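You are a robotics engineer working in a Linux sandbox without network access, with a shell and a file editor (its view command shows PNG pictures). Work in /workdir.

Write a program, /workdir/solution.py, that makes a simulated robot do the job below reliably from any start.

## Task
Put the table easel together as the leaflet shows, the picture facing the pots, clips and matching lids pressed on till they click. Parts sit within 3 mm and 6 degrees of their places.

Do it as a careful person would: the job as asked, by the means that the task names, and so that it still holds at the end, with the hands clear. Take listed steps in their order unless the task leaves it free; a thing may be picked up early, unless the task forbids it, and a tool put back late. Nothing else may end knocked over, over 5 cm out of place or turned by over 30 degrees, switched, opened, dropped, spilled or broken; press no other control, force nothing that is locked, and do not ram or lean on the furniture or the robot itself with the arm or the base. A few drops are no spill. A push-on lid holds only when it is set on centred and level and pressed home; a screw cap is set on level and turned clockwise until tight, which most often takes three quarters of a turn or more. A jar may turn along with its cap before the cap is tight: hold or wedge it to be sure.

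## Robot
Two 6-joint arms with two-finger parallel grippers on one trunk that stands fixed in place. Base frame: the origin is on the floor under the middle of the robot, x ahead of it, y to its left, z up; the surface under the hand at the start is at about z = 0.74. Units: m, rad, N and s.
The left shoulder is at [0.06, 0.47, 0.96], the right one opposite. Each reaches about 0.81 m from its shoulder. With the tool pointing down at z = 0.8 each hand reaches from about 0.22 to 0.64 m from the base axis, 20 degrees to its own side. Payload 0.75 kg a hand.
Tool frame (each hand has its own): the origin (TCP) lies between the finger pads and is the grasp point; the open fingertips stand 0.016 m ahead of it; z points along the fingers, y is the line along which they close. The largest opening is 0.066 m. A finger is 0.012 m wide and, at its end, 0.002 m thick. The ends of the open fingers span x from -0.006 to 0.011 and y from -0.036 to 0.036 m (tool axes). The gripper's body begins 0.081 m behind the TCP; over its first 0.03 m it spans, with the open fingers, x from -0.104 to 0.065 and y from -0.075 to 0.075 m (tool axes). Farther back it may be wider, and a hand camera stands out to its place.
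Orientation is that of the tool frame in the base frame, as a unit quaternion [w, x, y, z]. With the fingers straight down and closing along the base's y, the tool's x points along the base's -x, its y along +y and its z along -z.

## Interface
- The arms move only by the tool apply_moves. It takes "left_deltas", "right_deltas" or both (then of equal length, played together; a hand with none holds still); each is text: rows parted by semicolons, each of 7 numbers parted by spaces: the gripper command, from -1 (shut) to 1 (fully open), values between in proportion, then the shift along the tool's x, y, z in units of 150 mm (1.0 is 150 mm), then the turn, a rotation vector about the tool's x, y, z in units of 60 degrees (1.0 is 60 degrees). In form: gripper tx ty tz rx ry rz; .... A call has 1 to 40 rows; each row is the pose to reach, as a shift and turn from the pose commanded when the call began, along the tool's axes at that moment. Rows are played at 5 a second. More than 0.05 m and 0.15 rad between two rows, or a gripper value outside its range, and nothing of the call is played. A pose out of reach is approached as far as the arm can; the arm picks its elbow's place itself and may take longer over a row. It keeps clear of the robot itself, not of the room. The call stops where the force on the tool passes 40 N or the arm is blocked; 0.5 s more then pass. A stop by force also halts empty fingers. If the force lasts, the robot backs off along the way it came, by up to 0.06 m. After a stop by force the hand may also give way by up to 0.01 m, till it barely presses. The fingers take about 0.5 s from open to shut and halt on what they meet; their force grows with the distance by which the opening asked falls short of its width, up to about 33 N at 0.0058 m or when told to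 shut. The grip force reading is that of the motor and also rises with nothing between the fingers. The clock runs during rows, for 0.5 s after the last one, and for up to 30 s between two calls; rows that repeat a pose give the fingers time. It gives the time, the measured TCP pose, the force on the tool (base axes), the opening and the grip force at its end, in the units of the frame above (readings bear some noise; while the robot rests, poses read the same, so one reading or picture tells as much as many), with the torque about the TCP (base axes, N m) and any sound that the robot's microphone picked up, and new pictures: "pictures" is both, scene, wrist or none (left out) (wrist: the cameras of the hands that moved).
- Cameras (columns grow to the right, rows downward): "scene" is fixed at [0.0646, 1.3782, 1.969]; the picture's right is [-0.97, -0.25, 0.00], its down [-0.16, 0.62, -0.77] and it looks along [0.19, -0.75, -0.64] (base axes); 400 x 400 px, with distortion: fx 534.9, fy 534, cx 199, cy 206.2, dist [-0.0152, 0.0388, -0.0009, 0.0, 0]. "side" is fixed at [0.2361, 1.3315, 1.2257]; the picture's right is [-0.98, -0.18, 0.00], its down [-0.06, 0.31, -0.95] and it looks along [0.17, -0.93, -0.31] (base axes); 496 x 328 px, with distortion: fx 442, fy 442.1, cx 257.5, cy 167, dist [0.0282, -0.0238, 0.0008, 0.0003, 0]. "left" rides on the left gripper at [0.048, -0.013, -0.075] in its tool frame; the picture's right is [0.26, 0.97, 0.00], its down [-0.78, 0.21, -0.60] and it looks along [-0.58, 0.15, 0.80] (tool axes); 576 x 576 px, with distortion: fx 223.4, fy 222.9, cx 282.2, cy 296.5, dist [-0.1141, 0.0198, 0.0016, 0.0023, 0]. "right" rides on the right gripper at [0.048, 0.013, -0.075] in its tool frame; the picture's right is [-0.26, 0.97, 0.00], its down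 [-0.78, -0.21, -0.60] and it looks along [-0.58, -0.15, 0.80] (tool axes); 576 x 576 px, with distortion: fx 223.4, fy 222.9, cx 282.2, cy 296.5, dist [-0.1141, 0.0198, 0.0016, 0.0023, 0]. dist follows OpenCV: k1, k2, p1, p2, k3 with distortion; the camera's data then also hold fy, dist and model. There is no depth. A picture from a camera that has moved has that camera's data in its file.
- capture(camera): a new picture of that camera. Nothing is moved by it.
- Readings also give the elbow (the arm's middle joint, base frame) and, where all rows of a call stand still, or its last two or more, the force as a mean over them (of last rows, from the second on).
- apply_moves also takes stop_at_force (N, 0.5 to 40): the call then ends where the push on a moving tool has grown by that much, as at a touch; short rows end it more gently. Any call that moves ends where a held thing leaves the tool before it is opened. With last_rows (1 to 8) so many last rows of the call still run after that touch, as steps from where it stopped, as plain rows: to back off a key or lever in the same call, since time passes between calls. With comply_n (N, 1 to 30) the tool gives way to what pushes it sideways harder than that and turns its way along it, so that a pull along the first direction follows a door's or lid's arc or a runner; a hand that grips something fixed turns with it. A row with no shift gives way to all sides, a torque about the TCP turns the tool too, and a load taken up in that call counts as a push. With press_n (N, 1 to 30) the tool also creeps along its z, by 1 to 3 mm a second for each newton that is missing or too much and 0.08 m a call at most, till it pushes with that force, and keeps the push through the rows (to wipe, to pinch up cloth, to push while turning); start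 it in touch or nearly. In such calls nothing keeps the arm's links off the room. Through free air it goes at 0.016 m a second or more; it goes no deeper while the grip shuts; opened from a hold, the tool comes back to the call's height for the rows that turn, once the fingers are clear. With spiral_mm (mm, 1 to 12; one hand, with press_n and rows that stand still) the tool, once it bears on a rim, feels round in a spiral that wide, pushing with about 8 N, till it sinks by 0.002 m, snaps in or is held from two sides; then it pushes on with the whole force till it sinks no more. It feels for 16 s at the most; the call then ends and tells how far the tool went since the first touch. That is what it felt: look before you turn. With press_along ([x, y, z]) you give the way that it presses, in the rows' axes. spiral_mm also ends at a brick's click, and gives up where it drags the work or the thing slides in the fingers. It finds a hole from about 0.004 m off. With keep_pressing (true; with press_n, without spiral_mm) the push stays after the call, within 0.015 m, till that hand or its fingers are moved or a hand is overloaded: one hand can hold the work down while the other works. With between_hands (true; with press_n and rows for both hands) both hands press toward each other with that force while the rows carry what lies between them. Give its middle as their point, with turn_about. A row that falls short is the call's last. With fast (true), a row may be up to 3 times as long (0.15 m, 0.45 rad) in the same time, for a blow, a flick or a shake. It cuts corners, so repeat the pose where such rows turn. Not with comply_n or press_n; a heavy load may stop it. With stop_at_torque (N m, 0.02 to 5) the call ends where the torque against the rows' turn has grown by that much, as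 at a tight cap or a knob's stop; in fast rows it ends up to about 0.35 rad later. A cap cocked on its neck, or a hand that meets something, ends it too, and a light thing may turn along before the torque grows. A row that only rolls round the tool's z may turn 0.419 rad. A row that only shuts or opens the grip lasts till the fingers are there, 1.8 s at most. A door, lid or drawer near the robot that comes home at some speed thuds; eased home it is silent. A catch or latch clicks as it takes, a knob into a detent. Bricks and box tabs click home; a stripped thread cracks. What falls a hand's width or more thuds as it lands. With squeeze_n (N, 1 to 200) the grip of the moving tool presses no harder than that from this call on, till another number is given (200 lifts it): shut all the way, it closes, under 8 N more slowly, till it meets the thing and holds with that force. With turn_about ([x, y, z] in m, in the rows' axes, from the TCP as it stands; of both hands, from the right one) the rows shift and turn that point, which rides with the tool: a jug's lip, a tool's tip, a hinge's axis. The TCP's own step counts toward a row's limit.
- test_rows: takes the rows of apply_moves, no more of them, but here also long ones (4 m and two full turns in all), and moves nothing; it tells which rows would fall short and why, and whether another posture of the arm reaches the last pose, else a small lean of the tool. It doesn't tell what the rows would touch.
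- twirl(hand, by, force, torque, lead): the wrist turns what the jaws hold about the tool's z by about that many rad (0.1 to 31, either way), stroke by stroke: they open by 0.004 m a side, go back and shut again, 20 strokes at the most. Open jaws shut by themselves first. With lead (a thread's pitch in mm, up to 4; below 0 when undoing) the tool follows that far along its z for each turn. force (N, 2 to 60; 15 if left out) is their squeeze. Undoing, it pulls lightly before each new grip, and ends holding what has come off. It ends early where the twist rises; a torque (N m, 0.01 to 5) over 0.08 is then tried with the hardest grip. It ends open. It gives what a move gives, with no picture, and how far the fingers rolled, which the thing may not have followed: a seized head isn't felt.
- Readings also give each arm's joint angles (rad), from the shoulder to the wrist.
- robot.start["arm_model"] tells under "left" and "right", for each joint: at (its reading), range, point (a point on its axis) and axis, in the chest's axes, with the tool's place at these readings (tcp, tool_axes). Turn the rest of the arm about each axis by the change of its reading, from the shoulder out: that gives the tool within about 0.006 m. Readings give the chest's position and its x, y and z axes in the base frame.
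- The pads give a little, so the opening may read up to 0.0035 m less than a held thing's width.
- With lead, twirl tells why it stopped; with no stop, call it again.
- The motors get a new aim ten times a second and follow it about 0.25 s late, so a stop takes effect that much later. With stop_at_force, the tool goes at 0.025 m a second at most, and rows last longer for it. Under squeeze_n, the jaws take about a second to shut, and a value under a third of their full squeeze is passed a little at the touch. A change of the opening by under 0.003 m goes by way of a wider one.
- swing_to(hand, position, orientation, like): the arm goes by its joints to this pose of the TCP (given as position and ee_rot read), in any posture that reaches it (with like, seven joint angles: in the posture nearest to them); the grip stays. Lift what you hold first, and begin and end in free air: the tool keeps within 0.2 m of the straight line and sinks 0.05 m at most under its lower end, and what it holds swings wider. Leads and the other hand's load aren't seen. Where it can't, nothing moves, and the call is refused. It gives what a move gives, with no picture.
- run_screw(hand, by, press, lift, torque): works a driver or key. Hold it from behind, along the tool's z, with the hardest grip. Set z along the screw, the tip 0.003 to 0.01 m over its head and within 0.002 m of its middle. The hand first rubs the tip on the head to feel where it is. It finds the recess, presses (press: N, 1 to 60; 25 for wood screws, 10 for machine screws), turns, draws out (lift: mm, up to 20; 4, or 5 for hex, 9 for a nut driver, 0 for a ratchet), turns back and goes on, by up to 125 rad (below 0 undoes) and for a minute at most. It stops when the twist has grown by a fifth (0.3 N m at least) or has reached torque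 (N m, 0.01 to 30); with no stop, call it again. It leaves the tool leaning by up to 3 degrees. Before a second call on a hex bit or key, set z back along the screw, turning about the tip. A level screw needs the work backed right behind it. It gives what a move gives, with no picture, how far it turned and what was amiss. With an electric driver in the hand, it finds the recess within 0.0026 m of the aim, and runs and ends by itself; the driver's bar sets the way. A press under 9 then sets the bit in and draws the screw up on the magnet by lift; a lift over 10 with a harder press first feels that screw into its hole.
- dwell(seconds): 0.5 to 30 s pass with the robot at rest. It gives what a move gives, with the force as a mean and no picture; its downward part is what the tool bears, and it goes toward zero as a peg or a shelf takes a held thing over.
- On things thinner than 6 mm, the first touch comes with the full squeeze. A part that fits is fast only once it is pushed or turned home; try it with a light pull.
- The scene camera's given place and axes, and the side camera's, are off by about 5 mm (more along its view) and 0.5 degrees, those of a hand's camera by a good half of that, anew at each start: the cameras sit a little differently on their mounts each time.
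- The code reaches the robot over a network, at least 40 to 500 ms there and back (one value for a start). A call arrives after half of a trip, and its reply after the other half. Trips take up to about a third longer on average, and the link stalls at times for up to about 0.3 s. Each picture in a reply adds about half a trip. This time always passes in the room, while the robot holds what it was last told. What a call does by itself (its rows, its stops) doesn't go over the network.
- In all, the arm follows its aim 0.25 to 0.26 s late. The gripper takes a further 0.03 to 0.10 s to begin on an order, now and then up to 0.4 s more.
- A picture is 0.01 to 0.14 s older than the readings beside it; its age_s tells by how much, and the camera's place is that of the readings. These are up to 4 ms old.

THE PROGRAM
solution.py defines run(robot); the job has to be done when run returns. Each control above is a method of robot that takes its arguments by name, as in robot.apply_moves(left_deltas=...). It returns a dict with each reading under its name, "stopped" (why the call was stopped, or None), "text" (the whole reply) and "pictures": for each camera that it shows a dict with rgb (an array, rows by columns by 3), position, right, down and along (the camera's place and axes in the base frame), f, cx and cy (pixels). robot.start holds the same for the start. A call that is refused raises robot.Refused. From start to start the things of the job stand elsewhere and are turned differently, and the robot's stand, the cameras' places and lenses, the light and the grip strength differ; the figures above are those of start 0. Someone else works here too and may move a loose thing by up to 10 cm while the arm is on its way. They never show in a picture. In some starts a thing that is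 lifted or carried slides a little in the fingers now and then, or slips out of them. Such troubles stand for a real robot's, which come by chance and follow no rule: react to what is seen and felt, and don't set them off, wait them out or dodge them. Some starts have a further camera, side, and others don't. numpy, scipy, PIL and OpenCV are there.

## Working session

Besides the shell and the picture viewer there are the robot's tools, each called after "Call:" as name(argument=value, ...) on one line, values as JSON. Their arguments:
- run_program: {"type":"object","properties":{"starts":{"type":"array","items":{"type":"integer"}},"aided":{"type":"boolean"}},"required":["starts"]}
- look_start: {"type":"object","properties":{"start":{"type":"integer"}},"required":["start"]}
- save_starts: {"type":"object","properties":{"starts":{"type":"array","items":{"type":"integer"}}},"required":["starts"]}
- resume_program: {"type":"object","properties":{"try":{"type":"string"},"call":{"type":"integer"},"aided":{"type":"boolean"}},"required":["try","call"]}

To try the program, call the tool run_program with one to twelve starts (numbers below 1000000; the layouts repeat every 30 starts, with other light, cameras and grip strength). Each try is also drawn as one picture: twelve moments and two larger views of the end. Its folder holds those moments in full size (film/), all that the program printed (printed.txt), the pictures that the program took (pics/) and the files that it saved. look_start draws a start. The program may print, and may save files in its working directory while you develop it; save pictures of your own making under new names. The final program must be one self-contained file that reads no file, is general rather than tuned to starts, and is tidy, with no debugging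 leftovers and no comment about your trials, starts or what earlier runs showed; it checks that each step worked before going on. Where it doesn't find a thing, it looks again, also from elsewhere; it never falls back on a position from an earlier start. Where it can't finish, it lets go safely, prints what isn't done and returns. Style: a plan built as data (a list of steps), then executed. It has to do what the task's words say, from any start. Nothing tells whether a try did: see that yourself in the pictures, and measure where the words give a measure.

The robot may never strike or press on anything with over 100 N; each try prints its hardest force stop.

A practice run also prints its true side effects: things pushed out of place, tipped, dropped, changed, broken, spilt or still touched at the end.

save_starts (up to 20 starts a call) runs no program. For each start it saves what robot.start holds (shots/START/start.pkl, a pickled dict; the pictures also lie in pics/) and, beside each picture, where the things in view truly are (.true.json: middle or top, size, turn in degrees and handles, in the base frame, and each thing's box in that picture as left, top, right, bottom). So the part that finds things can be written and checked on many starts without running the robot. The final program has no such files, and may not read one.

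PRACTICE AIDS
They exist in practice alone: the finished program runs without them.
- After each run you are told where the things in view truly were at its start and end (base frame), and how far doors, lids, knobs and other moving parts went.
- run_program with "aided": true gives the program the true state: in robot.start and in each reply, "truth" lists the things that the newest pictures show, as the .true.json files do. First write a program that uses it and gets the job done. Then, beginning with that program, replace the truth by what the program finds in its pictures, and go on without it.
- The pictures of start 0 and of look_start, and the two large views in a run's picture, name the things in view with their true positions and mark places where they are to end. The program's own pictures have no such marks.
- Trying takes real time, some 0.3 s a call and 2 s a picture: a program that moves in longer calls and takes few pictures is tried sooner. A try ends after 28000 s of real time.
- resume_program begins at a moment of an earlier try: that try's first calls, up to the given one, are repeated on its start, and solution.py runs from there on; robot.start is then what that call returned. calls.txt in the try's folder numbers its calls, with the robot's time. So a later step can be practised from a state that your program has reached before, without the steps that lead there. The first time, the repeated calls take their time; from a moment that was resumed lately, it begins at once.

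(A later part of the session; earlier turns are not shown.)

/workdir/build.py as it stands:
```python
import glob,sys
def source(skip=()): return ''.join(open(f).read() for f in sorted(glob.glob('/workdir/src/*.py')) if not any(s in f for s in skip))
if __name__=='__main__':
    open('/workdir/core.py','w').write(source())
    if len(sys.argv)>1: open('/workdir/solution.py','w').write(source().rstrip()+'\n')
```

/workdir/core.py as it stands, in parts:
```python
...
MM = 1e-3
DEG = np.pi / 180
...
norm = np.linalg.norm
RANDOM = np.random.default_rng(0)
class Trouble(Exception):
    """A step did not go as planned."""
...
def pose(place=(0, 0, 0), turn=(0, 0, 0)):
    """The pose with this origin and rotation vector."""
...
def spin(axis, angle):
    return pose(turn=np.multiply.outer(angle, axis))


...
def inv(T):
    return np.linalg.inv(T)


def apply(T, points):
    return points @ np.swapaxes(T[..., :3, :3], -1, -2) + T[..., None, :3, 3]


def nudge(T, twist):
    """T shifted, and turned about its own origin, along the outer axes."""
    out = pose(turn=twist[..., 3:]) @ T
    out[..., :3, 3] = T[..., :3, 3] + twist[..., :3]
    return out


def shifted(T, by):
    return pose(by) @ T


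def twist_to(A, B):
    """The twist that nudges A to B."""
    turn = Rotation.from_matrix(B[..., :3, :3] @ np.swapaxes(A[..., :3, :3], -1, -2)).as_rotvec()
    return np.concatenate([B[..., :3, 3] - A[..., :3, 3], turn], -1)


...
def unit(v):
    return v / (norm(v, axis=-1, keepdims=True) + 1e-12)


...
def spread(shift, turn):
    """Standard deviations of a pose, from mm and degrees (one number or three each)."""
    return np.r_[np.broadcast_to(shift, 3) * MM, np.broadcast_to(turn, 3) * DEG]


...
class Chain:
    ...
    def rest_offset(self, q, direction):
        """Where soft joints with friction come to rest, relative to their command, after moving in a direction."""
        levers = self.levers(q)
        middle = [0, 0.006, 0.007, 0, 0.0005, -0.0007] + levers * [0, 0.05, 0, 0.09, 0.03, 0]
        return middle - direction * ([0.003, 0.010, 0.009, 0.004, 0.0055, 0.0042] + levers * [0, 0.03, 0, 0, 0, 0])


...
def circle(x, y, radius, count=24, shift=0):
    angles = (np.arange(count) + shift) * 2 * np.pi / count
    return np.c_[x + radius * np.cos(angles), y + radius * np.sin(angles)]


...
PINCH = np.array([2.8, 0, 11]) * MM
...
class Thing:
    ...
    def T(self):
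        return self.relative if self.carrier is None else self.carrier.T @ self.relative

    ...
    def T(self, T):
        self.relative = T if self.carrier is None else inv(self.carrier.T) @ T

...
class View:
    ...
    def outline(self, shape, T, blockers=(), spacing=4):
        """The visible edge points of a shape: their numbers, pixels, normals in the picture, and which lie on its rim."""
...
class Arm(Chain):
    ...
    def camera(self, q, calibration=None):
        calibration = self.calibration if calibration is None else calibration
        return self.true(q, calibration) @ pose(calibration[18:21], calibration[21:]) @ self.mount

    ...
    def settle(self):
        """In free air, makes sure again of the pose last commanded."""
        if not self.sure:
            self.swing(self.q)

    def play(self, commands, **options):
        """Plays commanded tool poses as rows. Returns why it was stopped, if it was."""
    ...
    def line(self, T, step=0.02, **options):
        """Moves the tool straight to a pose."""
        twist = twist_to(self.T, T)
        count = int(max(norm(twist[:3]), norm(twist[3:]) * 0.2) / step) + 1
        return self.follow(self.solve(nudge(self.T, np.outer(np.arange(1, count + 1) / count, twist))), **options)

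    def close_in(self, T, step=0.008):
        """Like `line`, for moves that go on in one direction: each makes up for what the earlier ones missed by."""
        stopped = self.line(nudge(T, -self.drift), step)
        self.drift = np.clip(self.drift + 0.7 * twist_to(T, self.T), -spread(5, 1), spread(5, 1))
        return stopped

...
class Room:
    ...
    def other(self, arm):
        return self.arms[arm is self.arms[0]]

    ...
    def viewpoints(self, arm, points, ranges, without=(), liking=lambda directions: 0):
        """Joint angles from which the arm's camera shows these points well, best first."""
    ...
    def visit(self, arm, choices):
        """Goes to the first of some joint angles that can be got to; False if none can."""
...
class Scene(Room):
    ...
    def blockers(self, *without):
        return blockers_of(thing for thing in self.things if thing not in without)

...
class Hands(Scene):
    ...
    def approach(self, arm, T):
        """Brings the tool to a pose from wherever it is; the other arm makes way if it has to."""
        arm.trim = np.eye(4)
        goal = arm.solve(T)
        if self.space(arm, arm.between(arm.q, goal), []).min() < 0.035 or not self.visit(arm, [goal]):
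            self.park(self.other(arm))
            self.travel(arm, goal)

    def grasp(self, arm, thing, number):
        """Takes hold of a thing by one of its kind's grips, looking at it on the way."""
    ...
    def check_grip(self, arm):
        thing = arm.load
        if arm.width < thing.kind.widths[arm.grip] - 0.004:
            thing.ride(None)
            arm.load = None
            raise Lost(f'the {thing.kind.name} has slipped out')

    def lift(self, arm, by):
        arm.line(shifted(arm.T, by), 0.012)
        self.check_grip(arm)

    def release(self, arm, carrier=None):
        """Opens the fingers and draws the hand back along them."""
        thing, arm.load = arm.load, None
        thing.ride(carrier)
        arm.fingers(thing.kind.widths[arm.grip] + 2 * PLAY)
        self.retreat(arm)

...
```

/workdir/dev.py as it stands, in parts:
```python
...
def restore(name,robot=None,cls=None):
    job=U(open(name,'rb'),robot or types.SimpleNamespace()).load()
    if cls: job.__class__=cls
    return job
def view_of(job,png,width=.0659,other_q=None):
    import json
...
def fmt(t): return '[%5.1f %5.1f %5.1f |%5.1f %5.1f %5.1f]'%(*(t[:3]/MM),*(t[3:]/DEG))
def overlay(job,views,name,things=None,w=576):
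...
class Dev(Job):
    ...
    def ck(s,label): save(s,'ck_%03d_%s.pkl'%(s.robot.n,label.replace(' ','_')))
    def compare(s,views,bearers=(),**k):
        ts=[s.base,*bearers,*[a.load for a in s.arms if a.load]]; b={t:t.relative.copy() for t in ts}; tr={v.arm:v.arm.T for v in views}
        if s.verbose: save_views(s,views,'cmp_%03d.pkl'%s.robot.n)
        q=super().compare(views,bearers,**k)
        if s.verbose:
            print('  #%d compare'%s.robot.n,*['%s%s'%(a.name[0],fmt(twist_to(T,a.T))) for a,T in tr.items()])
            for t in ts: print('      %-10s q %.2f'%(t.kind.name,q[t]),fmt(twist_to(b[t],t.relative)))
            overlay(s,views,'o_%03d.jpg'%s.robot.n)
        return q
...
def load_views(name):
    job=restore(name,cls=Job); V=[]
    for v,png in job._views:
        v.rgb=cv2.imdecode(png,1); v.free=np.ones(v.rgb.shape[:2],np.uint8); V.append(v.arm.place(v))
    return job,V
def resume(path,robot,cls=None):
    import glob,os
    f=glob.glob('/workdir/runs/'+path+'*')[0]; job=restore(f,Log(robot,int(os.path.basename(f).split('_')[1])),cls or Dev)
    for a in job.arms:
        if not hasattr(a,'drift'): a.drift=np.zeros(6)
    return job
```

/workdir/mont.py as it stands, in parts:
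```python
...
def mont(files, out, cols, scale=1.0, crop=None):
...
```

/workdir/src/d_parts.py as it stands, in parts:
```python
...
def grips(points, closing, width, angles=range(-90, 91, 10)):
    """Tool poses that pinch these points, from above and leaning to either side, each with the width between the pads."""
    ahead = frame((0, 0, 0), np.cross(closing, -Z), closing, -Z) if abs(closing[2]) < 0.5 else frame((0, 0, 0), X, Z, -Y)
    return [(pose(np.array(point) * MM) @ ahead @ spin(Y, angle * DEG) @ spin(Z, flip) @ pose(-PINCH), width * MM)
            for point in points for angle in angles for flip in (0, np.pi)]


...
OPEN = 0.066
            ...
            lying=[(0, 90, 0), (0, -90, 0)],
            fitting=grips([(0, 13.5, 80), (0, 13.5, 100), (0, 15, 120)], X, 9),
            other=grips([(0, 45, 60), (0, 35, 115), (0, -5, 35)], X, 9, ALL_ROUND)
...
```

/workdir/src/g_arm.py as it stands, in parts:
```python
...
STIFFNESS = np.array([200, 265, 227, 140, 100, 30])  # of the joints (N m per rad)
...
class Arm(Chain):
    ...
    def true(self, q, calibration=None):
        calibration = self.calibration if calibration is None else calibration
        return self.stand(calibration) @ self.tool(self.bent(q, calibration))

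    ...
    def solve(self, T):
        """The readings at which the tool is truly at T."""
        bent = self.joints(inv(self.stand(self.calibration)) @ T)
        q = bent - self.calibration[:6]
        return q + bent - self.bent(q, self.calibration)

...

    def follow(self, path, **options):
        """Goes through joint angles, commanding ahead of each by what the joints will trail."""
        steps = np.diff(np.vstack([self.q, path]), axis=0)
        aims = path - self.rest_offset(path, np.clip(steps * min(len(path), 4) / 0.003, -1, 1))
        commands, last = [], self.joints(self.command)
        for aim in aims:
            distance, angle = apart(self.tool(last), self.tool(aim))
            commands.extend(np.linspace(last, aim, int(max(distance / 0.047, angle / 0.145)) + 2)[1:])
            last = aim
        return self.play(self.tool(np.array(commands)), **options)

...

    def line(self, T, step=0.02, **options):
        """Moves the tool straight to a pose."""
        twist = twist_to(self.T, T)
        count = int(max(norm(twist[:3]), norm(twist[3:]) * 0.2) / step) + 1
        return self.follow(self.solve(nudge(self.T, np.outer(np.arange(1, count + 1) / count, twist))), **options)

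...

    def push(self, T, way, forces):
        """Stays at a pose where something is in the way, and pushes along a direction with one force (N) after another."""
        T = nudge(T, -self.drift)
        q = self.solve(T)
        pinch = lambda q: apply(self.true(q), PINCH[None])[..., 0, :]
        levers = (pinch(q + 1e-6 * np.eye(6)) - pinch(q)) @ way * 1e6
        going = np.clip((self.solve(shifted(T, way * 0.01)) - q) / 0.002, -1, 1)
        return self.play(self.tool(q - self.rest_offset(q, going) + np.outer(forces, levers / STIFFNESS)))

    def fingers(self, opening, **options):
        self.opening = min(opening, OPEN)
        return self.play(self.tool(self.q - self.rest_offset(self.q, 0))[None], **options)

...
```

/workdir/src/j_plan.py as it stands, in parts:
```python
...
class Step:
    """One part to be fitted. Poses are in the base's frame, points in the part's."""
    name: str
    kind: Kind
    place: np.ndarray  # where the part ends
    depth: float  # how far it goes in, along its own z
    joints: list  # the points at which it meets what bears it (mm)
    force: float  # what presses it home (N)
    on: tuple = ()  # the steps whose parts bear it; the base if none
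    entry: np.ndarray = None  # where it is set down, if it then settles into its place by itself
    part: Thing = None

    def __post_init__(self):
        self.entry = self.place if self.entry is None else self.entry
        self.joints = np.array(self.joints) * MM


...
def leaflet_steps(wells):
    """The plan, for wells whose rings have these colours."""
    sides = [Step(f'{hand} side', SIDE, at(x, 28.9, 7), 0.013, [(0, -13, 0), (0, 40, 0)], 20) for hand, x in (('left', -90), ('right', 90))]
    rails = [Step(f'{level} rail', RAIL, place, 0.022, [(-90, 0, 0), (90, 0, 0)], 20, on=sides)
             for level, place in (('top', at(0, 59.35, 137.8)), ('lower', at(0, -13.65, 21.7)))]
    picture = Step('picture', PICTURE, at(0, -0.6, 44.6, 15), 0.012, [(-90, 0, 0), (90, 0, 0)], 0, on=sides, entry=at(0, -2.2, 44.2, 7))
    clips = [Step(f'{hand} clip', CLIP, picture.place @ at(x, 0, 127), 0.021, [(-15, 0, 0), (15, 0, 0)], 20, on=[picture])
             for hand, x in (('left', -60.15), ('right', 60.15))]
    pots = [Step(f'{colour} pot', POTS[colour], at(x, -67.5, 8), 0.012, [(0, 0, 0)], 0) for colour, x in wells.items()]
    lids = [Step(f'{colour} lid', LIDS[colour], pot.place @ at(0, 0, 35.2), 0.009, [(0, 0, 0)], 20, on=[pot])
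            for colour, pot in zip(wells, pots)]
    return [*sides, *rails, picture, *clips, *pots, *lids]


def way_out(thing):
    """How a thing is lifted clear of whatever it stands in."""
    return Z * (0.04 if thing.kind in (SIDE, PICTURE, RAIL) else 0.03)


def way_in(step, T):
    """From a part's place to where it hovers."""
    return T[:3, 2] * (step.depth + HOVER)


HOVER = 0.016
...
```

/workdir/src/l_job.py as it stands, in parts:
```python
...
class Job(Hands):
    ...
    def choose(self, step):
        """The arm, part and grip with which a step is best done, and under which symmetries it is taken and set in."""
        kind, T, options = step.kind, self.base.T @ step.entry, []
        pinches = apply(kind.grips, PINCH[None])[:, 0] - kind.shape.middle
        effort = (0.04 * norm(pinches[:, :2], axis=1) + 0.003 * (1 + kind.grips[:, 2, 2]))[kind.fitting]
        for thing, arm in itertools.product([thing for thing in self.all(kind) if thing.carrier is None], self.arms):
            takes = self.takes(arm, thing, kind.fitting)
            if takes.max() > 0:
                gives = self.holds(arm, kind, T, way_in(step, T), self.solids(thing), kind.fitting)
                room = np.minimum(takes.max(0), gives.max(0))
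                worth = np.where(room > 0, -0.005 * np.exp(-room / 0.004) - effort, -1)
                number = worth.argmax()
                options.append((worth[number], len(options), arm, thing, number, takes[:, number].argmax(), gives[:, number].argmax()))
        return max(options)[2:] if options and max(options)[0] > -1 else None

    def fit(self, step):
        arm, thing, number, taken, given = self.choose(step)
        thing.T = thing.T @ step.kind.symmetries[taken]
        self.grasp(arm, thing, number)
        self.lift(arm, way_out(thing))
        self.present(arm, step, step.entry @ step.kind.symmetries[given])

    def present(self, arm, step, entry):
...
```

```bash
cd /workdir && ls runs/019_start0/ck*; cat > solution.py <<'EOF'
import sys,time
sys.path.insert(0,'/workdir')
from dev import *
def run(robot):
    j=resume('019_start0/ck_070',robot); j.verbose=False; arm,observer=j.arms; step=j.steps[0]; thing=arm.load; entry=step.entry
    tool = lambda height: j.base.T @ entry @ pose(Z * height) @ inv(thing.relative)
    look = lambda: j.compare([j.look(arm), j.look(observer)])
    miss = lambda: ((apply(inv(j.base.T @ entry) @ thing.T, step.joints) - step.joints)/MM).round(1).tolist()
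    for off in [(0,0),(2,0),(-2,1),(-3,-2)]:
        arm.line(tool(.035)); arm.settle(); look()
        d=j.base.T[:3,:3]@np.r_[off,0]*MM
        arm.close_in(shifted(tool(.027),d)); arm.close_in(shifted(tool(.019),d)); print(off,'start',miss()); t0=j.robot.last['clock']
        arm.play(arm.command[None],press_n=8,spiral_mm=4,press_along=(arm.T[:3,:3].T@-Z).tolist())
        r=j.robot.last; print([l for l in r['text'].split('\n') if ':' not in l[:24] or not l.startswith(('left','right','chest','clock'))],r['clock']-t0); print(miss(),arm.force); b=j.base.T; look(); print(miss(),fmt(twist_to(b,j.base.T)))
        arm.command=arm.tool(arm.q); arm.sure=False
EOF
```

```text
runs/019_start0/ck_070_near.pkl
runs/019_start0/ck_082_left_side.pkl
runs/019_start0/ck_101_near.pkl
runs/019_start0/ck_113_right_side.pkl
```

Call:
resume_program(try="019_start0", call=70)

```text
start 0: the program ran to its end; ended at 262 s after 35 calls; force stops 0; side effects: ea side0 is still touched; picture: runs/020_start0/film.png
truly, at the start (base frame, m): easel base middle [0.438, 0.041, 0.75], turned -92.0 degrees; green easel side middle [0.505, -0.204, 0.833], turned -89.0 degrees; green easel side middle [0.507, -0.274, 0.833], turned -89.0 degrees; orange cross rail middle [0.29, 0.259, 0.757], turned -85.0 degrees; orange cross rail middle [0.551, 0.375, 0.757], turned 119.0 degrees; picture board middle [0.511, 0.344, 0.828], turned -73.0 degrees; yellow paint pot middle [0.671, -0.292, 0.762], turned 22.0 degrees; red paint pot middle [0.412, -0.136, 0.762], turned 108.0 degrees; brown paint pot middle [0.389, -0.249, 0.762], turned -18.0 degrees; black picture clip middle [0.614, 0.217, 0.755], turned -111.0 degrees; black picture clip middle [0.372, 0.461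, 0.755], turned -168.0 degrees; yellow pot lid middle [0.221, 0.157, 0.746], turned -146.0 degrees; red pot lid middle [0.267, 0.013, 0.746], turned 0.0 degrees; brown pot lid middle [0.28, -0.119, 0.746], turned -168.0 degrees; slotted rest middle [0.461, 0.329, 0.753], turned -73.0 degrees; slotted block middle [0.517, -0.239, 0.755], turned -89.0 degrees
truly, at the end (base frame, m): easel base middle [0.44, 0.059, 0.75], turned -53.0 degrees; green easel side middle [0.408, 0.15, 0.836], turned -54.0 degrees; green easel side middle [0.506, -0.274, 0.833], turned -89.0 degrees; orange cross rail middle [0.29, 0.259, 0.757], turned -85.0 degrees; orange cross rail middle [0.551, 0.375, 0.757], turned 119.0 degrees; picture board middle [0.511, 0.344, 0.828], turned -73.0 degrees; yellow paint pot middle [0.671, -0.292, 0.762], turned 22.0 degrees; red paint pot middle [0.412, -0.136, 0.762], turned 108.0 degrees; brown paint pot middle [0.389, -0.249, 0.762], turned -18.0 degrees; black picture clip middle [0.614, 0.217, 0.755], turned -111.0 degrees; black picture clip middle [0.372, 0.461, 0.755], turned -168.0 degrees; yellow pot lid middle [0.221, 0.157, 0.746], turned -146.0 degrees; red pot lid middle [0.267, 0.013, 0.746], turned 0.0 degrees; brown pot lid middle [0.28, -0.119, 0.746], turned -168.0 degrees; slotted rest middle [0.461, 0.329, 0.753], turned -73.0 degrees; easel leaflet middle [0.778, 0.045, 0.873], turned -99.0 degrees
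(0, 0) start [[0.6, -0.9, 16.6], [0.7, -0.9, 16.3]]
["right joints allow a turn about the tool's z of: [4.712, -1.222]", 'the right tool went since the first touch: [0.0018, 0.0003, -0.002]'] 18.30000000000001
[[-0.3, 6.8, 12.0], [-0.8, 6.8, 13.6]] [-0.2  1.3 12.2]
[[-3.7, 2.6, 14.0], [-4.8, 2.6, 13.8]] [  0.4  -0.4  -0.0 | -0.0  -0.0  -0.3]
(2, 0) start [[-1.4, 2.2, 23.5], [-1.4, 2.2, 24.2]]
["right joints allow a turn about the tool's z of: [4.712, -1.396]", 'the right tool went since the first touch: [-0.001, 0.0057, -0.0018]'] 18.900000000000006
[[-6.3, 11.4, 11.1], [-6.4, 11.3, 13.6]] [-1.4  0.  10.5]
[[-3.8, 4.2, 14.4], [-3.6, 4.2, 13.7]] [  0.1   0.0   0.0 | -0.0   0.0  -0.1]
(-2, 1) start [[-2.5, -0.3, 18.5], [-2.6, -0.3, 18.4]]
["right joints allow a turn about the tool's z of: [4.538, -1.571]", 'the right tool went since the first touch: [0.002, 0.0004, -0.0019]'] 18.200000000000017
[[-2.1, 6.7, 11.3], [-2.2, 6.7, 12.9]] [-0.6  2.7 11.1]
[[-5.1, 2.4, 13.9], [-5.5, 2.4, 13.5]] [  0.4   0.1   0.0 | -0.0  -0.0   0.2]
(-3, -2) start [[-2.3, -1.9, 22.2], [-2.0, -1.9, 22.4]]
["right joints allow a turn about the tool's z of: [4.363, -1.571]", 'the right tool went since the first touch: [0.0016, -0.0006, -0.0021]'] 18.80000000000001
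[[-2.3, 3.5, 11.0], [-2.1, 3.4, 13.0]] [ 4.9 16.3  6.4]
[[-3.9, -1.0, 13.6], [-3.6, -1.0, 13.7]] [  0.4   0.2   0.0 |  0.0   0.0   0.1]
```

```bash
cd /workdir && cat >> dev.py <<'EOF'
def zoom(job,views,things,name='/workdir/v/a.png',w=560,pad=14,show=None):
    ims=[]
    for v in views:
        P=np.vstack([v.outline(t.kind.shape,t.T,job.blockers(t),3)[1] for t in things]+[np.zeros((0,2))])
        if not len(P): continue
        lo=np.maximum(P.min(0)-pad,0).astype(int); s=int((P.max(0)+pad-lo).max()); k=w/s
        im=cv2.resize(np.ascontiguousarray(255*(v.rgb[lo[1]:lo[1]+s,lo[0]:lo[0]+s,::-1]/255.)**.7).astype(np.uint8),None,fx=k,fy=k,interpolation=cv2.INTER_CUBIC)
        for t in show or job.things:
            for u in v.outline(t.kind.shape,t.T,job.blockers(t),4)[1]: cv2.circle(im,tuple(np.round(((u-lo+.5)*k-.5)*4).astype(int)),4,(255,0,255),-1,cv2.LINE_AA,2)
        ims.append(im)
    from mont import mont
    mont(ims,name,min(len(ims),3))
EOF
python3 - <<'EOF'
from dev import *
j,V=load_views('runs/019_start0/cmp_113.pkl'); t=[t for t in j.things if t.carrier is j.base][-1]
print(j.compare(V,[t]).values(), t.relative[:3,3]/MM)
zoom(j,V,[t],w=640)
EOF
```

```text
dict_values([np.float64(0.8767377262814768), np.float64(0.8742967782371142)]) [90.42419013 30.08488037  4.79224685]
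```

View /workdir/v/a.png

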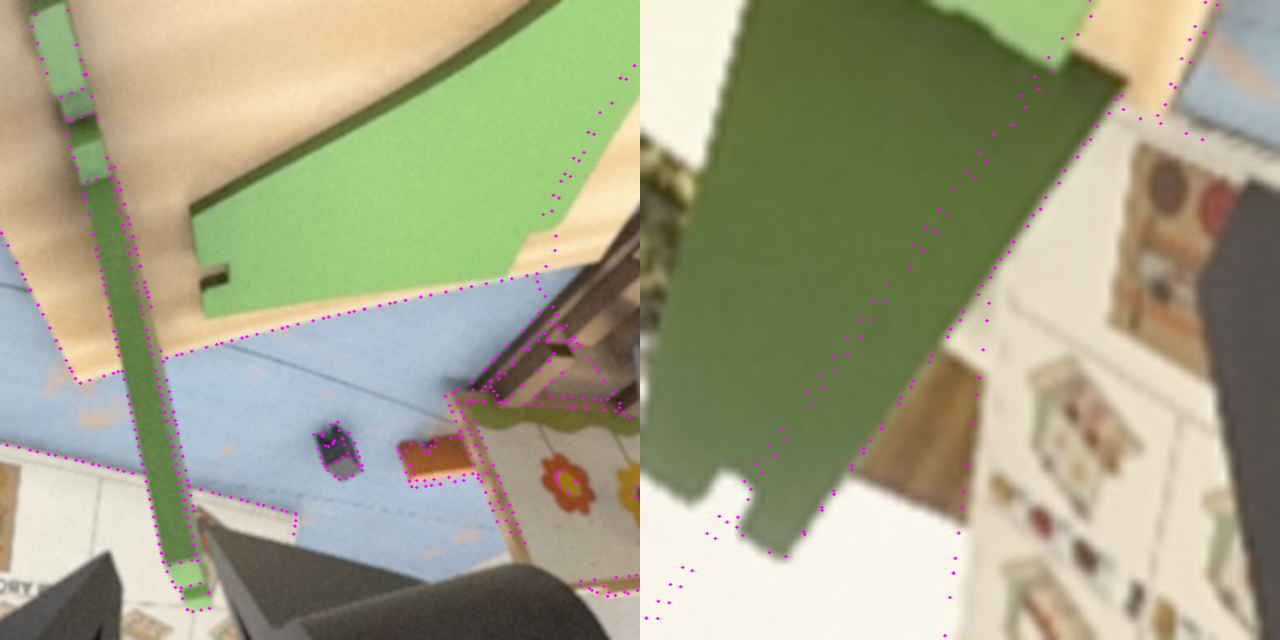

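```bash
cd /workdir && python3 - <<'EOF'
p='/workdir/src/g_arm.py'; s=open(p).read()
a=s.index('    def push(');b=s.index('    def fingers(')
s=s[:a]+'''    def press(self, poses, way, forces):
        """Goes through poses at which something may be in the way, pushing along a direction with a force (N) at each.

        The command leads by what that force bends each joint, so that the tool does not push sideways as well."""
        poses = nudge(np.array(poses), -self.drift)
        path = self.solve(poses)
        pinch = lambda q: apply(self.true(q), PINCH[None])[..., 0, :]
        levers = (pinch(path[-1] + 1e-6 * np.eye(6)) - pinch(path[-1])) @ way * 1e6
        return self.follow(path, self.solve(shifted(poses, way * 0.003)) - path, np.outer(forces, levers / STIFFNESS))

'''+s[b:]
s=s.replace('''    def follow(self, path, **options):
        """Goes through joint angles, commanding ahead of each by what the joints will trail."""
        steps = np.diff(np.vstack([self.q, path]), axis=0)
        aims = path - self.rest_offset(path, np.clip(steps * min(len(path), 4) / 0.003, -1, 1))
''','''    def follow(self, path, tendency=0, lead=0):
        """Goes through joint angles, commanding ahead of each by what the joints will trail."""
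        steps = np.diff(np.vstack([self.q, path]), axis=0) * min(len(path), 4) + tendency
        aims = path + lead - self.rest_offset(path, np.clip(steps / 0.003, -1, 1))
''')
s=s.replace("return self.play(self.tool(np.array(commands)), **options)","return self.play(self.tool(np.array(commands)))")
s=s.replace("def line(self, T, step=0.02, **options):","def line(self, T, step=0.02):").replace("twist))), **options)","twist))))")
open(p,'w').write(s)
p='/workdir/src/j_plan.py'; s=open(p).read()
s=s.replace('''    part: Thing = None
''','''    hook: float = 0  # if it has no chamfer to guide it: where along its x the edge lies that is slid in first
    part: Thing = None
''')
s=s.replace("[(0, -13, 0), (0, 40, 0)], 20) for hand","[(0, -13, 0), (0, 40, 0)], 6, hook=0.0045)\n             for hand")
s=s.replace("0.009, [(0, 0, 0)], 20, on=[pot])","0.009, [(0, 0, 0)], 20, on=[pot], hook=-0.0185)")
open(p,'w').write(s)
EOF
python3 build.py; cat > solution.py <<'EOF'
import sys,time
sys.path.insert(0,'/workdir')
from dev import *
def run(robot):
    j=resume('019_start0/ck_070',robot); j.verbose=False; arm,observer=j.arms; step=j.steps[0]; thing=arm.load; entry=step.entry; hook=.0045
    look = lambda: j.compare([j.look(arm), j.look(observer)])
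    miss = lambda: ((apply(inv(j.base.T @ entry) @ thing.T, step.joints) - step.joints)/MM).round(1).tolist()
    for k,off in enumerate([(0,0),(0,0),(1.5,0),(-1.5,1),(-2,-2),(2,2),(0,-2),(0,2)]):
        flip=spin(Z,np.pi*(k%2))
        tool=lambda h,s=0,t=0: j.base.T@pose(np.r_[off,0]*MM)@entry@flip@pose((s*MM+hook,0,h))@spin(Y,t*DEG*np.sign(hook))@pose(-X*hook)@inv(flip)@inv(thing.relative)
        d=step.depth
        arm.line(shifted(arm.T,Z*.022),.006); arm.line(tool(d+.022,-3,5)); look(); b=j.base.T
        arm.close_in(tool(d+.013,-3,5)); arm.close_in(tool(d+.006,-3,5)); print(off,k%2,'start',miss())
        rows=[(.003,-3,5,0),(0,-3,5,1),(0,-3,5,2.5),*[(0,s,5,2.5) for s in(-1.5,0,1.5,3,3)],(-.001,2.5,3.5,2.5),(-.002,2,2,2.5),(-.004,1,0,2.5)]
        arm.press([tool(d+h,s,t) for h,s,t,f in rows],-Z,[r[3] for r in rows])
        m=miss(); r=thing.relative; look(); print('   ',m,miss(),arm.force,'base',fmt(twist_to(b,j.base.T)))
        if miss()[0][2]<11.5:
            arm.press([tool(h) for h in np.linspace(miss()[0][2]*MM,0,4)]+[tool(0)],-Z,[2.5]*4+[5]); look(); print('    home',miss(),arm.force,'base',fmt(twist_to(b,j.base.T)))
EOF
```

```text
(no output)
```

Call:
resume_program(try="019_start0", call=70)

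```text
start 0: the program ran to its end; ended at 250 s after 72 calls; force stops 0; side effects: ea side0 is still touched; picture: runs/021_start0/film.png
truly, at the start (base frame, m): easel base middle [0.438, 0.041, 0.75], turned -92.0 degrees; green easel side middle [0.505, -0.204, 0.833], turned -89.0 degrees; green easel side middle [0.507, -0.274, 0.833], turned -89.0 degrees; orange cross rail middle [0.29, 0.259, 0.757], turned -85.0 degrees; orange cross rail middle [0.551, 0.375, 0.757], turned 119.0 degrees; picture board middle [0.511, 0.344, 0.828], turned -73.0 degrees; yellow paint pot middle [0.671, -0.292, 0.762], turned 22.0 degrees; red paint pot middle [0.412, -0.136, 0.762], turned 108.0 degrees; brown paint pot middle [0.389, -0.249, 0.762], turned -18.0 degrees; black picture clip middle [0.614, 0.217, 0.755], turned -111.0 degrees; black picture clip middle [0.372, 0.461, 0.755], turned -168.0 degrees; yellow pot lid middle [0.221, 0.157, 0.746], turned -146.0 degrees; red pot lid middle [0.267, 0.013, 0.746], turned 0.0 degrees; brown pot lid middle [0.28, -0.119, 0.746], turned -168.0 degrees; slotted rest middle [0.461, 0.329, 0.753], turned -73.0 degrees; slotted block middle [0.517, -0.239, 0.755], turned -89.0 degrees
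truly, at the end (base frame, m): easel base middle [0.44, 0.059, 0.75], turned -53.0 degrees; green easel side middle [0.413, 0.151, 0.837], turned -53.0 degrees; green easel side middle [0.506, -0.274, 0.833], turned -89.0 degrees; orange cross rail middle [0.29, 0.259, 0.757], turned -85.0 degrees; orange cross rail middle [0.551, 0.375, 0.757], turned 119.0 degrees; picture board middle [0.511, 0.344, 0.828], turned -73.0 degrees; yellow paint pot middle [0.671, -0.292, 0.762], turned 22.0 degrees; red paint pot middle [0.412, -0.136, 0.762], turned 108.0 degrees; brown paint pot middle [0.389, -0.249, 0.762], turned -18.0 degrees; black picture clip middle [0.614, 0.217, 0.755], turned -111.0 degrees; black picture clip middle [0.372, 0.461, 0.755], turned -168.0 degrees; yellow pot lid middle [0.221, 0.157, 0.746], turned -146.0 degrees; red pot lid middle [0.267, 0.013, 0.746], turned 0.0 degrees; brown pot lid middle [0.28, -0.119, 0.746], turned -168.0 degrees; slotted rest middle [0.461, 0.329, 0.753], turned -73.0 degrees; easel leaflet middle [0.778, 0.045, 0.873], turned -99.0 degrees
(0, 0) 0 start [[-2.4, -0.9, 17.6], [-2.5, -0.9, 17.5]]
    [[-0.2, 1.6, 13.6], [-0.2, 1.6, 13.9]] [[-2.8, 0.6, 13.6], [-3.1, 0.6, 13.7]] [ -6.  -19.7   9. ] base [  0.1  -0.4  -0.0 | -0.0  -0.0  -0.2]
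(0, 0) 1 start [[1.8, 0.1, 20.6], [1.7, 0.1, 20.6]]
    [[1.4, 2.5, 13.2], [1.4, 2.5, 13.8]] [[0.6, 2.3, 13.6], [0.8, 2.3, 13.5]] [ 6.2 20.  -4.3] base [ -0.5  -0.1  -0.0 | -0.0  -0.0   0.0]
(1.5, 0) 0 start [[-0.6, 0.2, 19.4], [-0.7, 0.2, 19.2]]
    [[0.5, 0.6, 13.8], [0.4, 0.6, 14.1]] [[-2.7, 0.3, 13.5], [-2.9, 0.3, 13.8]] [ -5.5 -17.3   9. ] base [  0.3  -0.3  -0.0 | -0.0  -0.0  -0.1]
(-1.5, 1) 1 start [[-0.8, 1.7, 21.5], [-0.9, 1.7, 21.7]]
    [[-1.8, 2.7, 13.2], [-2.0, 2.7, 13.7]] [[-3.6, 2.6, 13.7], [-4.0, 2.6, 14.0]] [ 7.8 21.8 -4.4] base [  0.0  -0.2  -0.0 | -0.0  -0.0  -0.1]
(-2, -2) 0 start [[-6.1, -2.4, 17.7], [-5.8, -2.4, 17.6]]
    [[-1.7, -0.9, 13.5], [-1.9, -0.9, 13.8]] [[-4.7, -1.4, 13.6], [-5.1, -1.4, 13.5]] [ -6.7 -18.9   9. ] base [  0.3   0.1  -0.0 | -0.0  -0.0   0.2]
(2, 2) 1 start [[6.2, 0.9, 13.8], [6.0, 0.9, 13.7]]
    [[4.1, 2.1, 13.5], [3.9, 2.1, 13.7]] [[3.2, 2.4, 13.9], [3.2, 2.4, 13.8]] [ 7.7 19.8 -4.5] base [ -0.5   0.0  -0.0 | -0.0  -0.0   0.1]
(0, -2) 0 start [[-2.9, -1.8, 20.3], [-3.0, -1.8, 20.3]]
    [[0.1, -2.0, 13.9], [0.0, -2.0, 14.0]] [[-3.4, -0.4, 13.5], [-3.5, -0.4, 13.5]] [ -7.2 -19.4   9.7] base [ -0.4  -0.8  -0.0 |  0.0  -0.0   0.2]
(0, 2) 1 start [[3.0, 2.5, 17.8], [2.8, 2.5, 18.0]]
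    [[1.5, 2.5, 13.9], [1.4, 2.5, 13.9]] [[1.2, 2.6, 14.4], [1.2, 2.6, 13.8]] [ 6.3 21.4 -4.3] base [ -0.5  -0.1  -0.0 | -0.0  -0.0   0.1]
```

```bash
cd /workdir && cat > solution.py <<'EOF'
import sys,time
sys.path.insert(0,'/workdir')
from dev import *
def run(robot):
    j=resume('019_start0/ck_070',robot); j.verbose=False; arm,observer=j.arms; step=j.steps[0]; thing=arm.load; entry=step.entry; hook=.0045
    look = lambda: j.compare([j.look(arm), j.look(observer)])
    miss = lambda: ((apply(inv(j.base.T @ entry) @ thing.T, step.joints) - step.joints)/MM).mean(0).round(1).tolist()+(twist_to(entry,inv(j.base.T)@thing.T)[3:]/DEG).round(1).tolist()
    print(apply(inv(thing.relative),PINCH[None]),inv(thing.relative)[:3,2])
    for k,(t0,f) in enumerate([(5,1),(5,1),(5,2.5),(5,2.5),(9,1.5),(9,1.5)]):
        flip=spin(Z,np.pi*(k%2))
        tool=lambda h,s=0,t=0: j.base.T@entry@flip@pose((s*MM+hook,0,h))@spin(Y,t*DEG*np.sign(hook))@pose(-X*hook)@inv(flip)@inv(thing.relative)
        d=step.depth
        arm.line(shifted(arm.T,Z*.022),.006); arm.line(tool(d+.022,-3,t0)); look(); b=j.base.T
        arm.close_in(tool(d+.013,-3,t0)); arm.close_in(tool(d+.006,-3,t0)); print(t0,f,k%2,'start',miss())
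        for name,rows in [('down',[(.003,-3,t0,0),(0,-3,t0,f/2),(0,-3,t0,f)]),('slide',[(0,s,t0,f) for s in(-1,1,3,5)]),('more',[(0,s,t0,f) for s in(7,9,11)]),('right',[(-.001,9,t0*.7,f),(-.002,7,t0*.35,f),(-.003,4,0,f),(-.004,2,0,2.5)])]:
            arm.press([tool(d+h,s,t) for h,s,t,f in rows],-Z,[r[3] for r in rows])
            m=miss(); look(); print('   ',name,m,miss(),arm.force,'base',(twist_to(b,j.base.T)[:2]/MM).round(1))
EOF
```

```text
(no output)
```

Call:
resume_program(try="019_start0", call=70)

```text
start 0: the program ran to its end; ended at 276 s after 108 calls; force stops 0; side effects: ea side0 is still touched; picture: runs/022_start0/film.png
truly, at the start (base frame, m): easel base middle [0.438, 0.041, 0.75], turned -92.0 degrees; green easel side middle [0.505, -0.204, 0.833], turned -89.0 degrees; green easel side middle [0.507, -0.274, 0.833], turned -89.0 degrees; orange cross rail middle [0.29, 0.259, 0.757], turned -85.0 degrees; orange cross rail middle [0.551, 0.375, 0.757], turned 119.0 degrees; picture board middle [0.511, 0.344, 0.828], turned -73.0 degrees; yellow paint pot middle [0.671, -0.292, 0.762], turned 22.0 degrees; red paint pot middle [0.412, -0.136, 0.762], turned 108.0 degrees; brown paint pot middle [0.389, -0.249, 0.762], turned -18.0 degrees; black picture clip middle [0.614, 0.217, 0.755], turned -111.0 degrees; black picture clip middle [0.372, 0.461, 0.755], turned -168.0 degrees; yellow pot lid middle [0.221, 0.157, 0.746], turned -146.0 degrees; red pot lid middle [0.267, 0.013, 0.746], turned 0.0 degrees; brown pot lid middle [0.28, -0.119, 0.746], turned -168.0 degrees; slotted rest middle [0.461, 0.329, 0.753], turned -73.0 degrees; slotted block middle [0.517, -0.239, 0.755], turned -89.0 degrees
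truly, at the end (base frame, m): easel base middle [0.44, 0.06, 0.75], turned -53.0 degrees; green easel side middle [0.407, 0.154, 0.837], turned -53.0 degrees; green easel side middle [0.506, -0.274, 0.833], turned -89.0 degrees; orange cross rail middle [0.29, 0.259, 0.757], turned -85.0 degrees; orange cross rail middle [0.551, 0.375, 0.757], turned 119.0 degrees; picture board middle [0.511, 0.344, 0.828], turned -73.0 degrees; yellow paint pot middle [0.671, -0.292, 0.762], turned 22.0 degrees; red paint pot middle [0.412, -0.136, 0.762], turned 108.0 degrees; brown paint pot middle [0.389, -0.249, 0.762], turned -18.0 degrees; black picture clip middle [0.614, 0.217, 0.755], turned -111.0 degrees; black picture clip middle [0.372, 0.461, 0.755], turned -168.0 degrees; yellow pot lid middle [0.221, 0.157, 0.746], turned -146.0 degrees; red pot lid middle [0.267, 0.013, 0.746], turned 0.0 degrees; brown pot lid middle [0.28, -0.119, 0.746], turned -168.0 degrees; slotted rest middle [0.461, 0.329, 0.753], turned -73.0 degrees; easel leaflet middle [0.778, 0.045, 0.873], turned -99.0 degrees
rt [2.2, 1.1, 23.0, 0.3, -4.6, -0.2]
    down [2.8, -1.2, 11.0, -0.2, -4.9, 0.4] [0.2, -1.1, 10.8, -0.6, -4.4, 0.5] [-1.4 -3.5  4.5] base [-0.4  0.1]
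    slide [1.7, 0.1, 9.3, -0.4, -6.0, -0.2] [0.1, -0.4, 9.3, -0.7, -6.1, -0.1] [ -7.9 -26.5   4.3] base [-0.4  0.2]
    more [-1.0, 2.0, 10.2, -0.2, -6.2, -0.0] [-0.3, -0.5, 10.7, -0.5, -7.1, 0.3] [ -7.4 -27.8   5.4] base [-0.1  1.3]
    right [1.5, -0.1, 2.2, -0.1, -0.3, -0.0] [-0.4, 0.5, 1.6, -0.5, 1.0, -0.4] [ 9.7 24.  -8.9] base [-1.4  2.2]
5 2.5 0 start [-3.8, 1.7, 23.4, 0.3, 5.3, -0.1]
    down [-3.3, 1.1, 14.0, 0.3, 4.9, 0.1] [-6.2, 2.3, 13.6, 0.2, 5.4, 0.1] [-0.7 -1.8  9.1] base [-0.4 -0.6]
    slide [2.1, -1.9, 12.8, 0.1, 5.3, 0.5] [0.1, -3.1, 12.9, -0.2, 5.7, 0.8] [ 8.2 21.7 -6.2] base [-0.  -0.1]
    more [4.1, -3.4, 12.2, -0.1, 5.7, 0.3] [0.0, -1.2, 12.4, 0.2, 6.8, 0.2] [ 7.5 22.2 -7.6] base [-0.7 -0.6]
    right [2.1, -1.3, 3.3, -0.4, 0.2, -0.1] [0.4, -0.9, 3.1, 0.3, -0.2, 0.2] [ -5.9 -18.7   4.9] base [ 0.2 -0.8]
5 2.5 1 start [1.8, 0.6, 16.8, 0.2, -5.0, 0.1]
    down [3.3, -0.9, 13.6, 0.1, -5.5, 0.4] [1.4, 0.8, 12.9, -0.1, -5.2, 0.4] [-2.6 -1.4  8.4] base [-0.7 -0.5]
    slide [1.2, 0.3, 12.9, -0.2, -5.9, -0.1] [0.5, 0.0, 13.2, -0.1, -6.3, -0.0] [ -6.7 -24.6   6.6] base [-0.6 -0.6]
    more [0.4, 0.2, 8.1, -0.6, -6.1, -0.3] [-0.1, -1.1, 8.5, -0.7, -6.7, 0.1] [ -5.9 -25.9   5.1] base [-0.  -0.3]
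    right [2.2, -2.2, 1.8, -0.9, -0.5, -0.1] [-0.3, -0.9, 1.3, -0.7, 0.3, -0.1] [10.1 25.9 -7.3] base [-0.4 -0.5]
9 1.5 0 start [-1.9, 0.4, 19.1, -0.3, 9.0, -0.4]
    down [-3.3, -0.5, 14.1, 0.2, 9.0, 0.4] [-5.7, -0.8, 13.7, 0.0, 9.2, 0.5] [ -6.7 -10.3   7.5] base [ 0.2 -0.2]
    slide [2.7, -1.3, 10.3, -0.1, 9.2, 0.1] [-0.2, -0.9, 10.7, -0.0, 9.9, 0.2] [ 7.8 22.  -8.8] base [ 0. -0.]
    more [3.9, -2.6, 10.7, -0.3, 9.7, 0.1] [-0.2, -0.6, 11.3, 0.3, 10.8, 0.1] [ 6.7 22.4 -9.2] base [-0. -1.]
    right [4.5, 1.9, 12.9, 0.2, -0.4, 0.2] [5.1, 1.3, 13.6, -0.1, -1.7, -0.1] [ -6.3 -22.5   8. ] base [ 0.4 -1.9]
9 1.5 1 start [3.1, -0.2, 14.8, -0.2, -9.1, 0.3]
    down [3.7, -0.3, 13.6, 0.2, -9.4, -0.0] [1.1, 0.1, 13.1, 0.0, -8.9, 0.1] [ -8.8 -24.3   7.5] base [-0. -0.]
    slide [1.2, 0.1, 11.9, -0.2, -10.0, -0.5] [-0.0, -0.5, 11.9, -0.4, -10.2, -0.2] [ -7.6 -28.2   4.8] base [ 0.1 -0.1]
    more [-6.7, 2.0, 14.8, 0.3, -9.7, -0.4] [-7.9, 2.0, 14.5, 0.1, -9.7, -0.1] [ -6.3 -26.    6. ] base [0.1 0.1]
    right [-4.7, 1.8, 13.8, 0.6, 0.4, -0.1] [-7.8, 2.1, 13.8, 0.4, 1.5, -0.1] [ 7.2 24.  -2.7] base [-0.5 -0.3]
```

```bash
cd /workdir && head -8 runs/022_start0/printed.txt
```

```text
[[-0.00026293  0.01549811  0.11975403]] [-0.00826208  0.8666126  -0.49891316]
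5 1 0 start [-2.8, -0.5, 18.1, 0.0, 4.9, -0.3]
    down [-3.0, 0.2, 13.8, 0.1, 4.6, 0.4] [-5.6, -0.2, 13.8, -0.1, 5.1, 0.4] [ -4.6 -11.4   7.2] base [ 0.  -0.3]
    slide [1.6, -1.1, 11.1, -0.0, 5.6, 0.1] [0.1, -1.1, 11.1, -0.2, 5.7, 0.2] [ 7.7 21.5 -8.5] base [-0.2 -0.1]
    more [3.6, -2.3, 11.5, -0.1, 5.9, 0.1] [-0.2, -1.4, 11.8, 0.3, 7.0, 0.3] [ 7.8 22.9 -8.9] base [-0.1 -0.3]
    right [4.9, 2.6, 13.4, 0.4, -0.5, -0.2] [5.5, 1.8, 13.6, -0.1, -1.7, 0.0] [ -7.  -17.5   9. ] base [-0.  -0.6]
5 1 1 start [2.2, 1.1, 23.0, 0.3, -4.6, -0.2]
    down [2.8, -1.2, 11.0, -0.2, -4.9, 0.4] [0.2, -1.1, 10.8, -0.6, -4.4, 0.5] [-1.4 -3.5  4.5] base [-0.4  0.1]
```

```bash
cd /workdir && python3 - <<'EOF'
p='/workdir/src/l_job.py'; s=open(p).read()
a=s.index('    def fit(self, step):')
s=s[:a]+'''    def fit(self, step):
        arm, thing, number, taken, given = self.choose(step)
        thing.T = thing.T @ step.kind.symmetries[taken]
        self.grasp(arm, thing, number)
        self.lift(arm, way_out(thing))
        Insertion(self, arm, step, step.entry @ step.kind.symmetries[given]).run()
'''
s=s.replace('''        effort = (0.04 * norm(pinches[:, :2], axis=1) + 0.003 * (1 + kind.grips[:, 2, 2]))[kind.fitting]''','''        effort = (0.04 * norm(pinches[:, :2], axis=1) + 0.02 * pinches[:, 2] + 0.002 * (1 + kind.grips[:, 2, 2]))[kind.fitting]''')
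open(p,'w').write(s)
p='/workdir/src/d_parts.py'; s=open(p).read()
s=s.replace("fitting=grips([(0, 13.5, 80), (0, 13.5, 100), (0, 15, 120)], X, 9)","fitting=grips([(0, 13.5, z) for z in (50, 75, 100, 120)], X, 9)")
open(p,'w').write(s)
EOF
cat > src/k_insert.py <<'EOF'
# ---------------------------------------------------------------- setting a part in

HOOKING = [(3, -5, 5, 0), (0, -5, 5, 1.5), (0, -3, 5, 2.5), (0, -1, 5, 2.5), (0, 1, 5, 2.5), (0, 3, 5, 2.5), (0, 5, 5, 2.5), (0, 6.5, 5, 2.5),
           (-2, 5.5, 4.5, 3), (-4, 3.5, 3, 3), (-6, 1.5, 1.5, 3), (-8, 0, 0, 3)]
LOWERING = [(3, 0, 0, 0), (1, 0, 0, 0.5), (-1, 0, 0, 1), (-3, 0, 0, 1.5), (-5, 0, 0, 2), (-7, 0, 0, 2.5)]
# Rows of: height over the rim (mm), slide (mm), tilt (degrees) and push (N).


class Insertion:
    """One hand sets the part that it holds into its place, while the other hand's camera watches."""

    def __init__(self, job, arm, step, entry):
        self.job, self.arm, self.observer, self.step, self.entry = job, arm, job.other(arm), step, entry
        self.part, self.bearers, self.turn = arm.load, [bearer.part for bearer in step.on], np.eye(4)

    def tool(self, height, slide=0, tilt=0):
        """The tool's pose with the part at a height over its place, slid (mm) and tilted (degrees) about its hooking edge."""
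        edge = self.turn @ pose(X * self.step.hook)
        motion = edge @ pose((slide * MM, 0, height)) @ spin(Y, np.sign(self.step.hook) * tilt * DEG) @ inv(edge)
        return self.job.base.T @ self.entry @ motion @ inv(self.part.relative)

    def miss(self):
        """From where the part's joints belong to where they are."""
        return apply(inv(self.job.base.T @ self.entry) @ self.part.T, self.step.joints) - self.step.joints

    def height(self):
        return self.miss()[:, 2].mean()

    def look(self, label=''):
        self.job.check_grip(self.arm)
        quality = self.job.compare([self.job.look(self.arm), self.job.look(self.observer)], self.bearers)
        print('   ', label, (self.miss() / MM).round(1).tolist(), (twist_to(self.entry, inv(self.job.base.T) @ self.part.T)[3:] / DEG).round(1), self.arm.force, np.round(list(quality.values()), 2))  # DEV
        return quality

    def watch(self):
        """Brings the other hand's camera to where it shows the joints from another side than this hand's does."""
        joints = apply(self.job.base.T @ self.entry, self.step.joints + Z * (self.step.depth + 0.004))
        own = unit(self.arm.camera(self.arm.q)[:3, 3] - joints.mean(0))
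        points = (joints[:, None] + RANDOM.normal(size=(12, 3)).clip(-1, 1) * [0.015, 0.015, 0.004]).reshape(-1, 3)
        ranges = np.array([0.13, 0.17, 0.22, 0.28]) + norm(np.ptp(joints, axis=0)) / 4
        self.observer.opening = OPEN
        self.job.visit(self.observer, self.job.viewpoints(self.observer, points, ranges, [self.part], lambda sight: -0.6 * abs(sight @ own)))

    def press(self, poses, forces):
        return self.arm.press(poses, -(self.job.base.T @ self.entry)[:3, 2], forces)

    def enter(self):
        """Lowers the part from where it hovers until it is some way in. False if it has landed on the rim."""
        arm, depth, rows = self.arm, self.step.depth, HOOKING if self.step.hook else LOWERING
        for height in (0.012, 0.006):
            arm.close_in(self.tool(depth + height, *rows[0][1:3]))
        self.look('near')
        self.press([self.tool(depth + height * MM, slide, tilt) for height, slide, tilt, _ in rows], [row[3] for row in rows])
        self.look('in')
        return self.miss()[:, 2].max() < depth - 0.002

    def run(self):
        arm, step = self.arm, self.step
        self.job.approach(arm, self.tool(step.depth + HOVER))
        self.watch()
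        self.job.ck('hover')  # DEV
        self.look('hover')
        for attempt in range(5):
            if self.enter():
                break
            arm.line(shifted(arm.T, way_in(step, self.job.base.T @ self.entry) / (step.depth + HOVER) * 0.02), 0.008)
            self.turn = self.turn @ spin(Z, np.pi)
            self.look('up')
        else:
            raise Trouble(f'the {step.name} does not go in')
        heights = np.linspace(self.height(), 0, int(max(self.height(), 0) / 0.003) + 2)
        self.press([self.tool(height) for height in heights], np.full(len(heights), 3))
        self.look('down')
        for force in np.arange(5, step.force + 1, 5):
            self.press([self.tool(self.height())] * 2, [force - 2, force])
            self.look('push %d' % force)
        self.press([self.tool(self.height())], [0])
        self.job.release(arm, self.job.base)
        step.part = self.part
        self.bearers.append(self.part)
        self.job.compare([self.job.look(self.arm), self.job.look(self.observer)], self.bearers)
        print('    left', (self.miss() / MM).round(1).tolist(), (twist_to(step.place, self.part.relative) / spread(1, 1)).round(1))  # DEV


EOF
python3 - <<'EOF'
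p='/workdir/src/j_plan.py'; s=open(p).read()
s=s.replace("0.022, [(-90, 0, 0), (90, 0, 0)], 20, on=sides)","0.022, [(-90, 0, 0), (90, 0, 0)], 10, on=sides)")
open(p,'w').write(s)
p='/workdir/dev.py'; s=open(p).read()
s=s.replace('''        if s.verbose:
            print('  #%d compare'%s.robot.n''','''        if s.verbose: overlay(s,views,'o_%03d.jpg'%s.robot.n)
        if s.verbose>1:
            print('  #%d compare'%s.robot.n''').replace('''fmt(twist_to(b[t],t.relative)))
            overlay(s,views,'o_%03d.jpg'%s.robot.n)''','''fmt(twist_to(b[t],t.relative)))''')
s=s.replace('''    return job
''','''    return job
''')
s+='''
def fresh_steps(job):
    old=job.steps; job.steps=leaflet_steps(job.wells)
    for a,b in zip(old,job.steps): b.part=a.part
    return job.steps
'''
open(p,'w').write(s)
EOF
python3 build.py; python3 - <<'EOF'
from dev import *
j=restore('runs/019_start0/ck_070_near.pkl',cls=Job)
for a in j.arms: print(a.calibration[:6].round(3),a.calibration[6:12].round(3))
EOF
cat > solution.py <<'EOF'
import sys,time
sys.path.insert(0,'/workdir')
from dev import *
def run(robot):
    j=resume('014_start0/ck_044',robot)
    for step in fresh_steps(j)[:4]:
        print(step.name); j.fit(step); j.ck(step.name)
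EOF
```

```text
[-0.004 -0.002 -0.002  0.069 -0.02  -0.001] [ 0.    -0.    -0.001  0.005  0.009 -0.   ]
[-0.008 -0.002  0.004 -0.032  0.062 -0.021] [-0.     0.004  0.001  0.013  0.    -0.   ]
```

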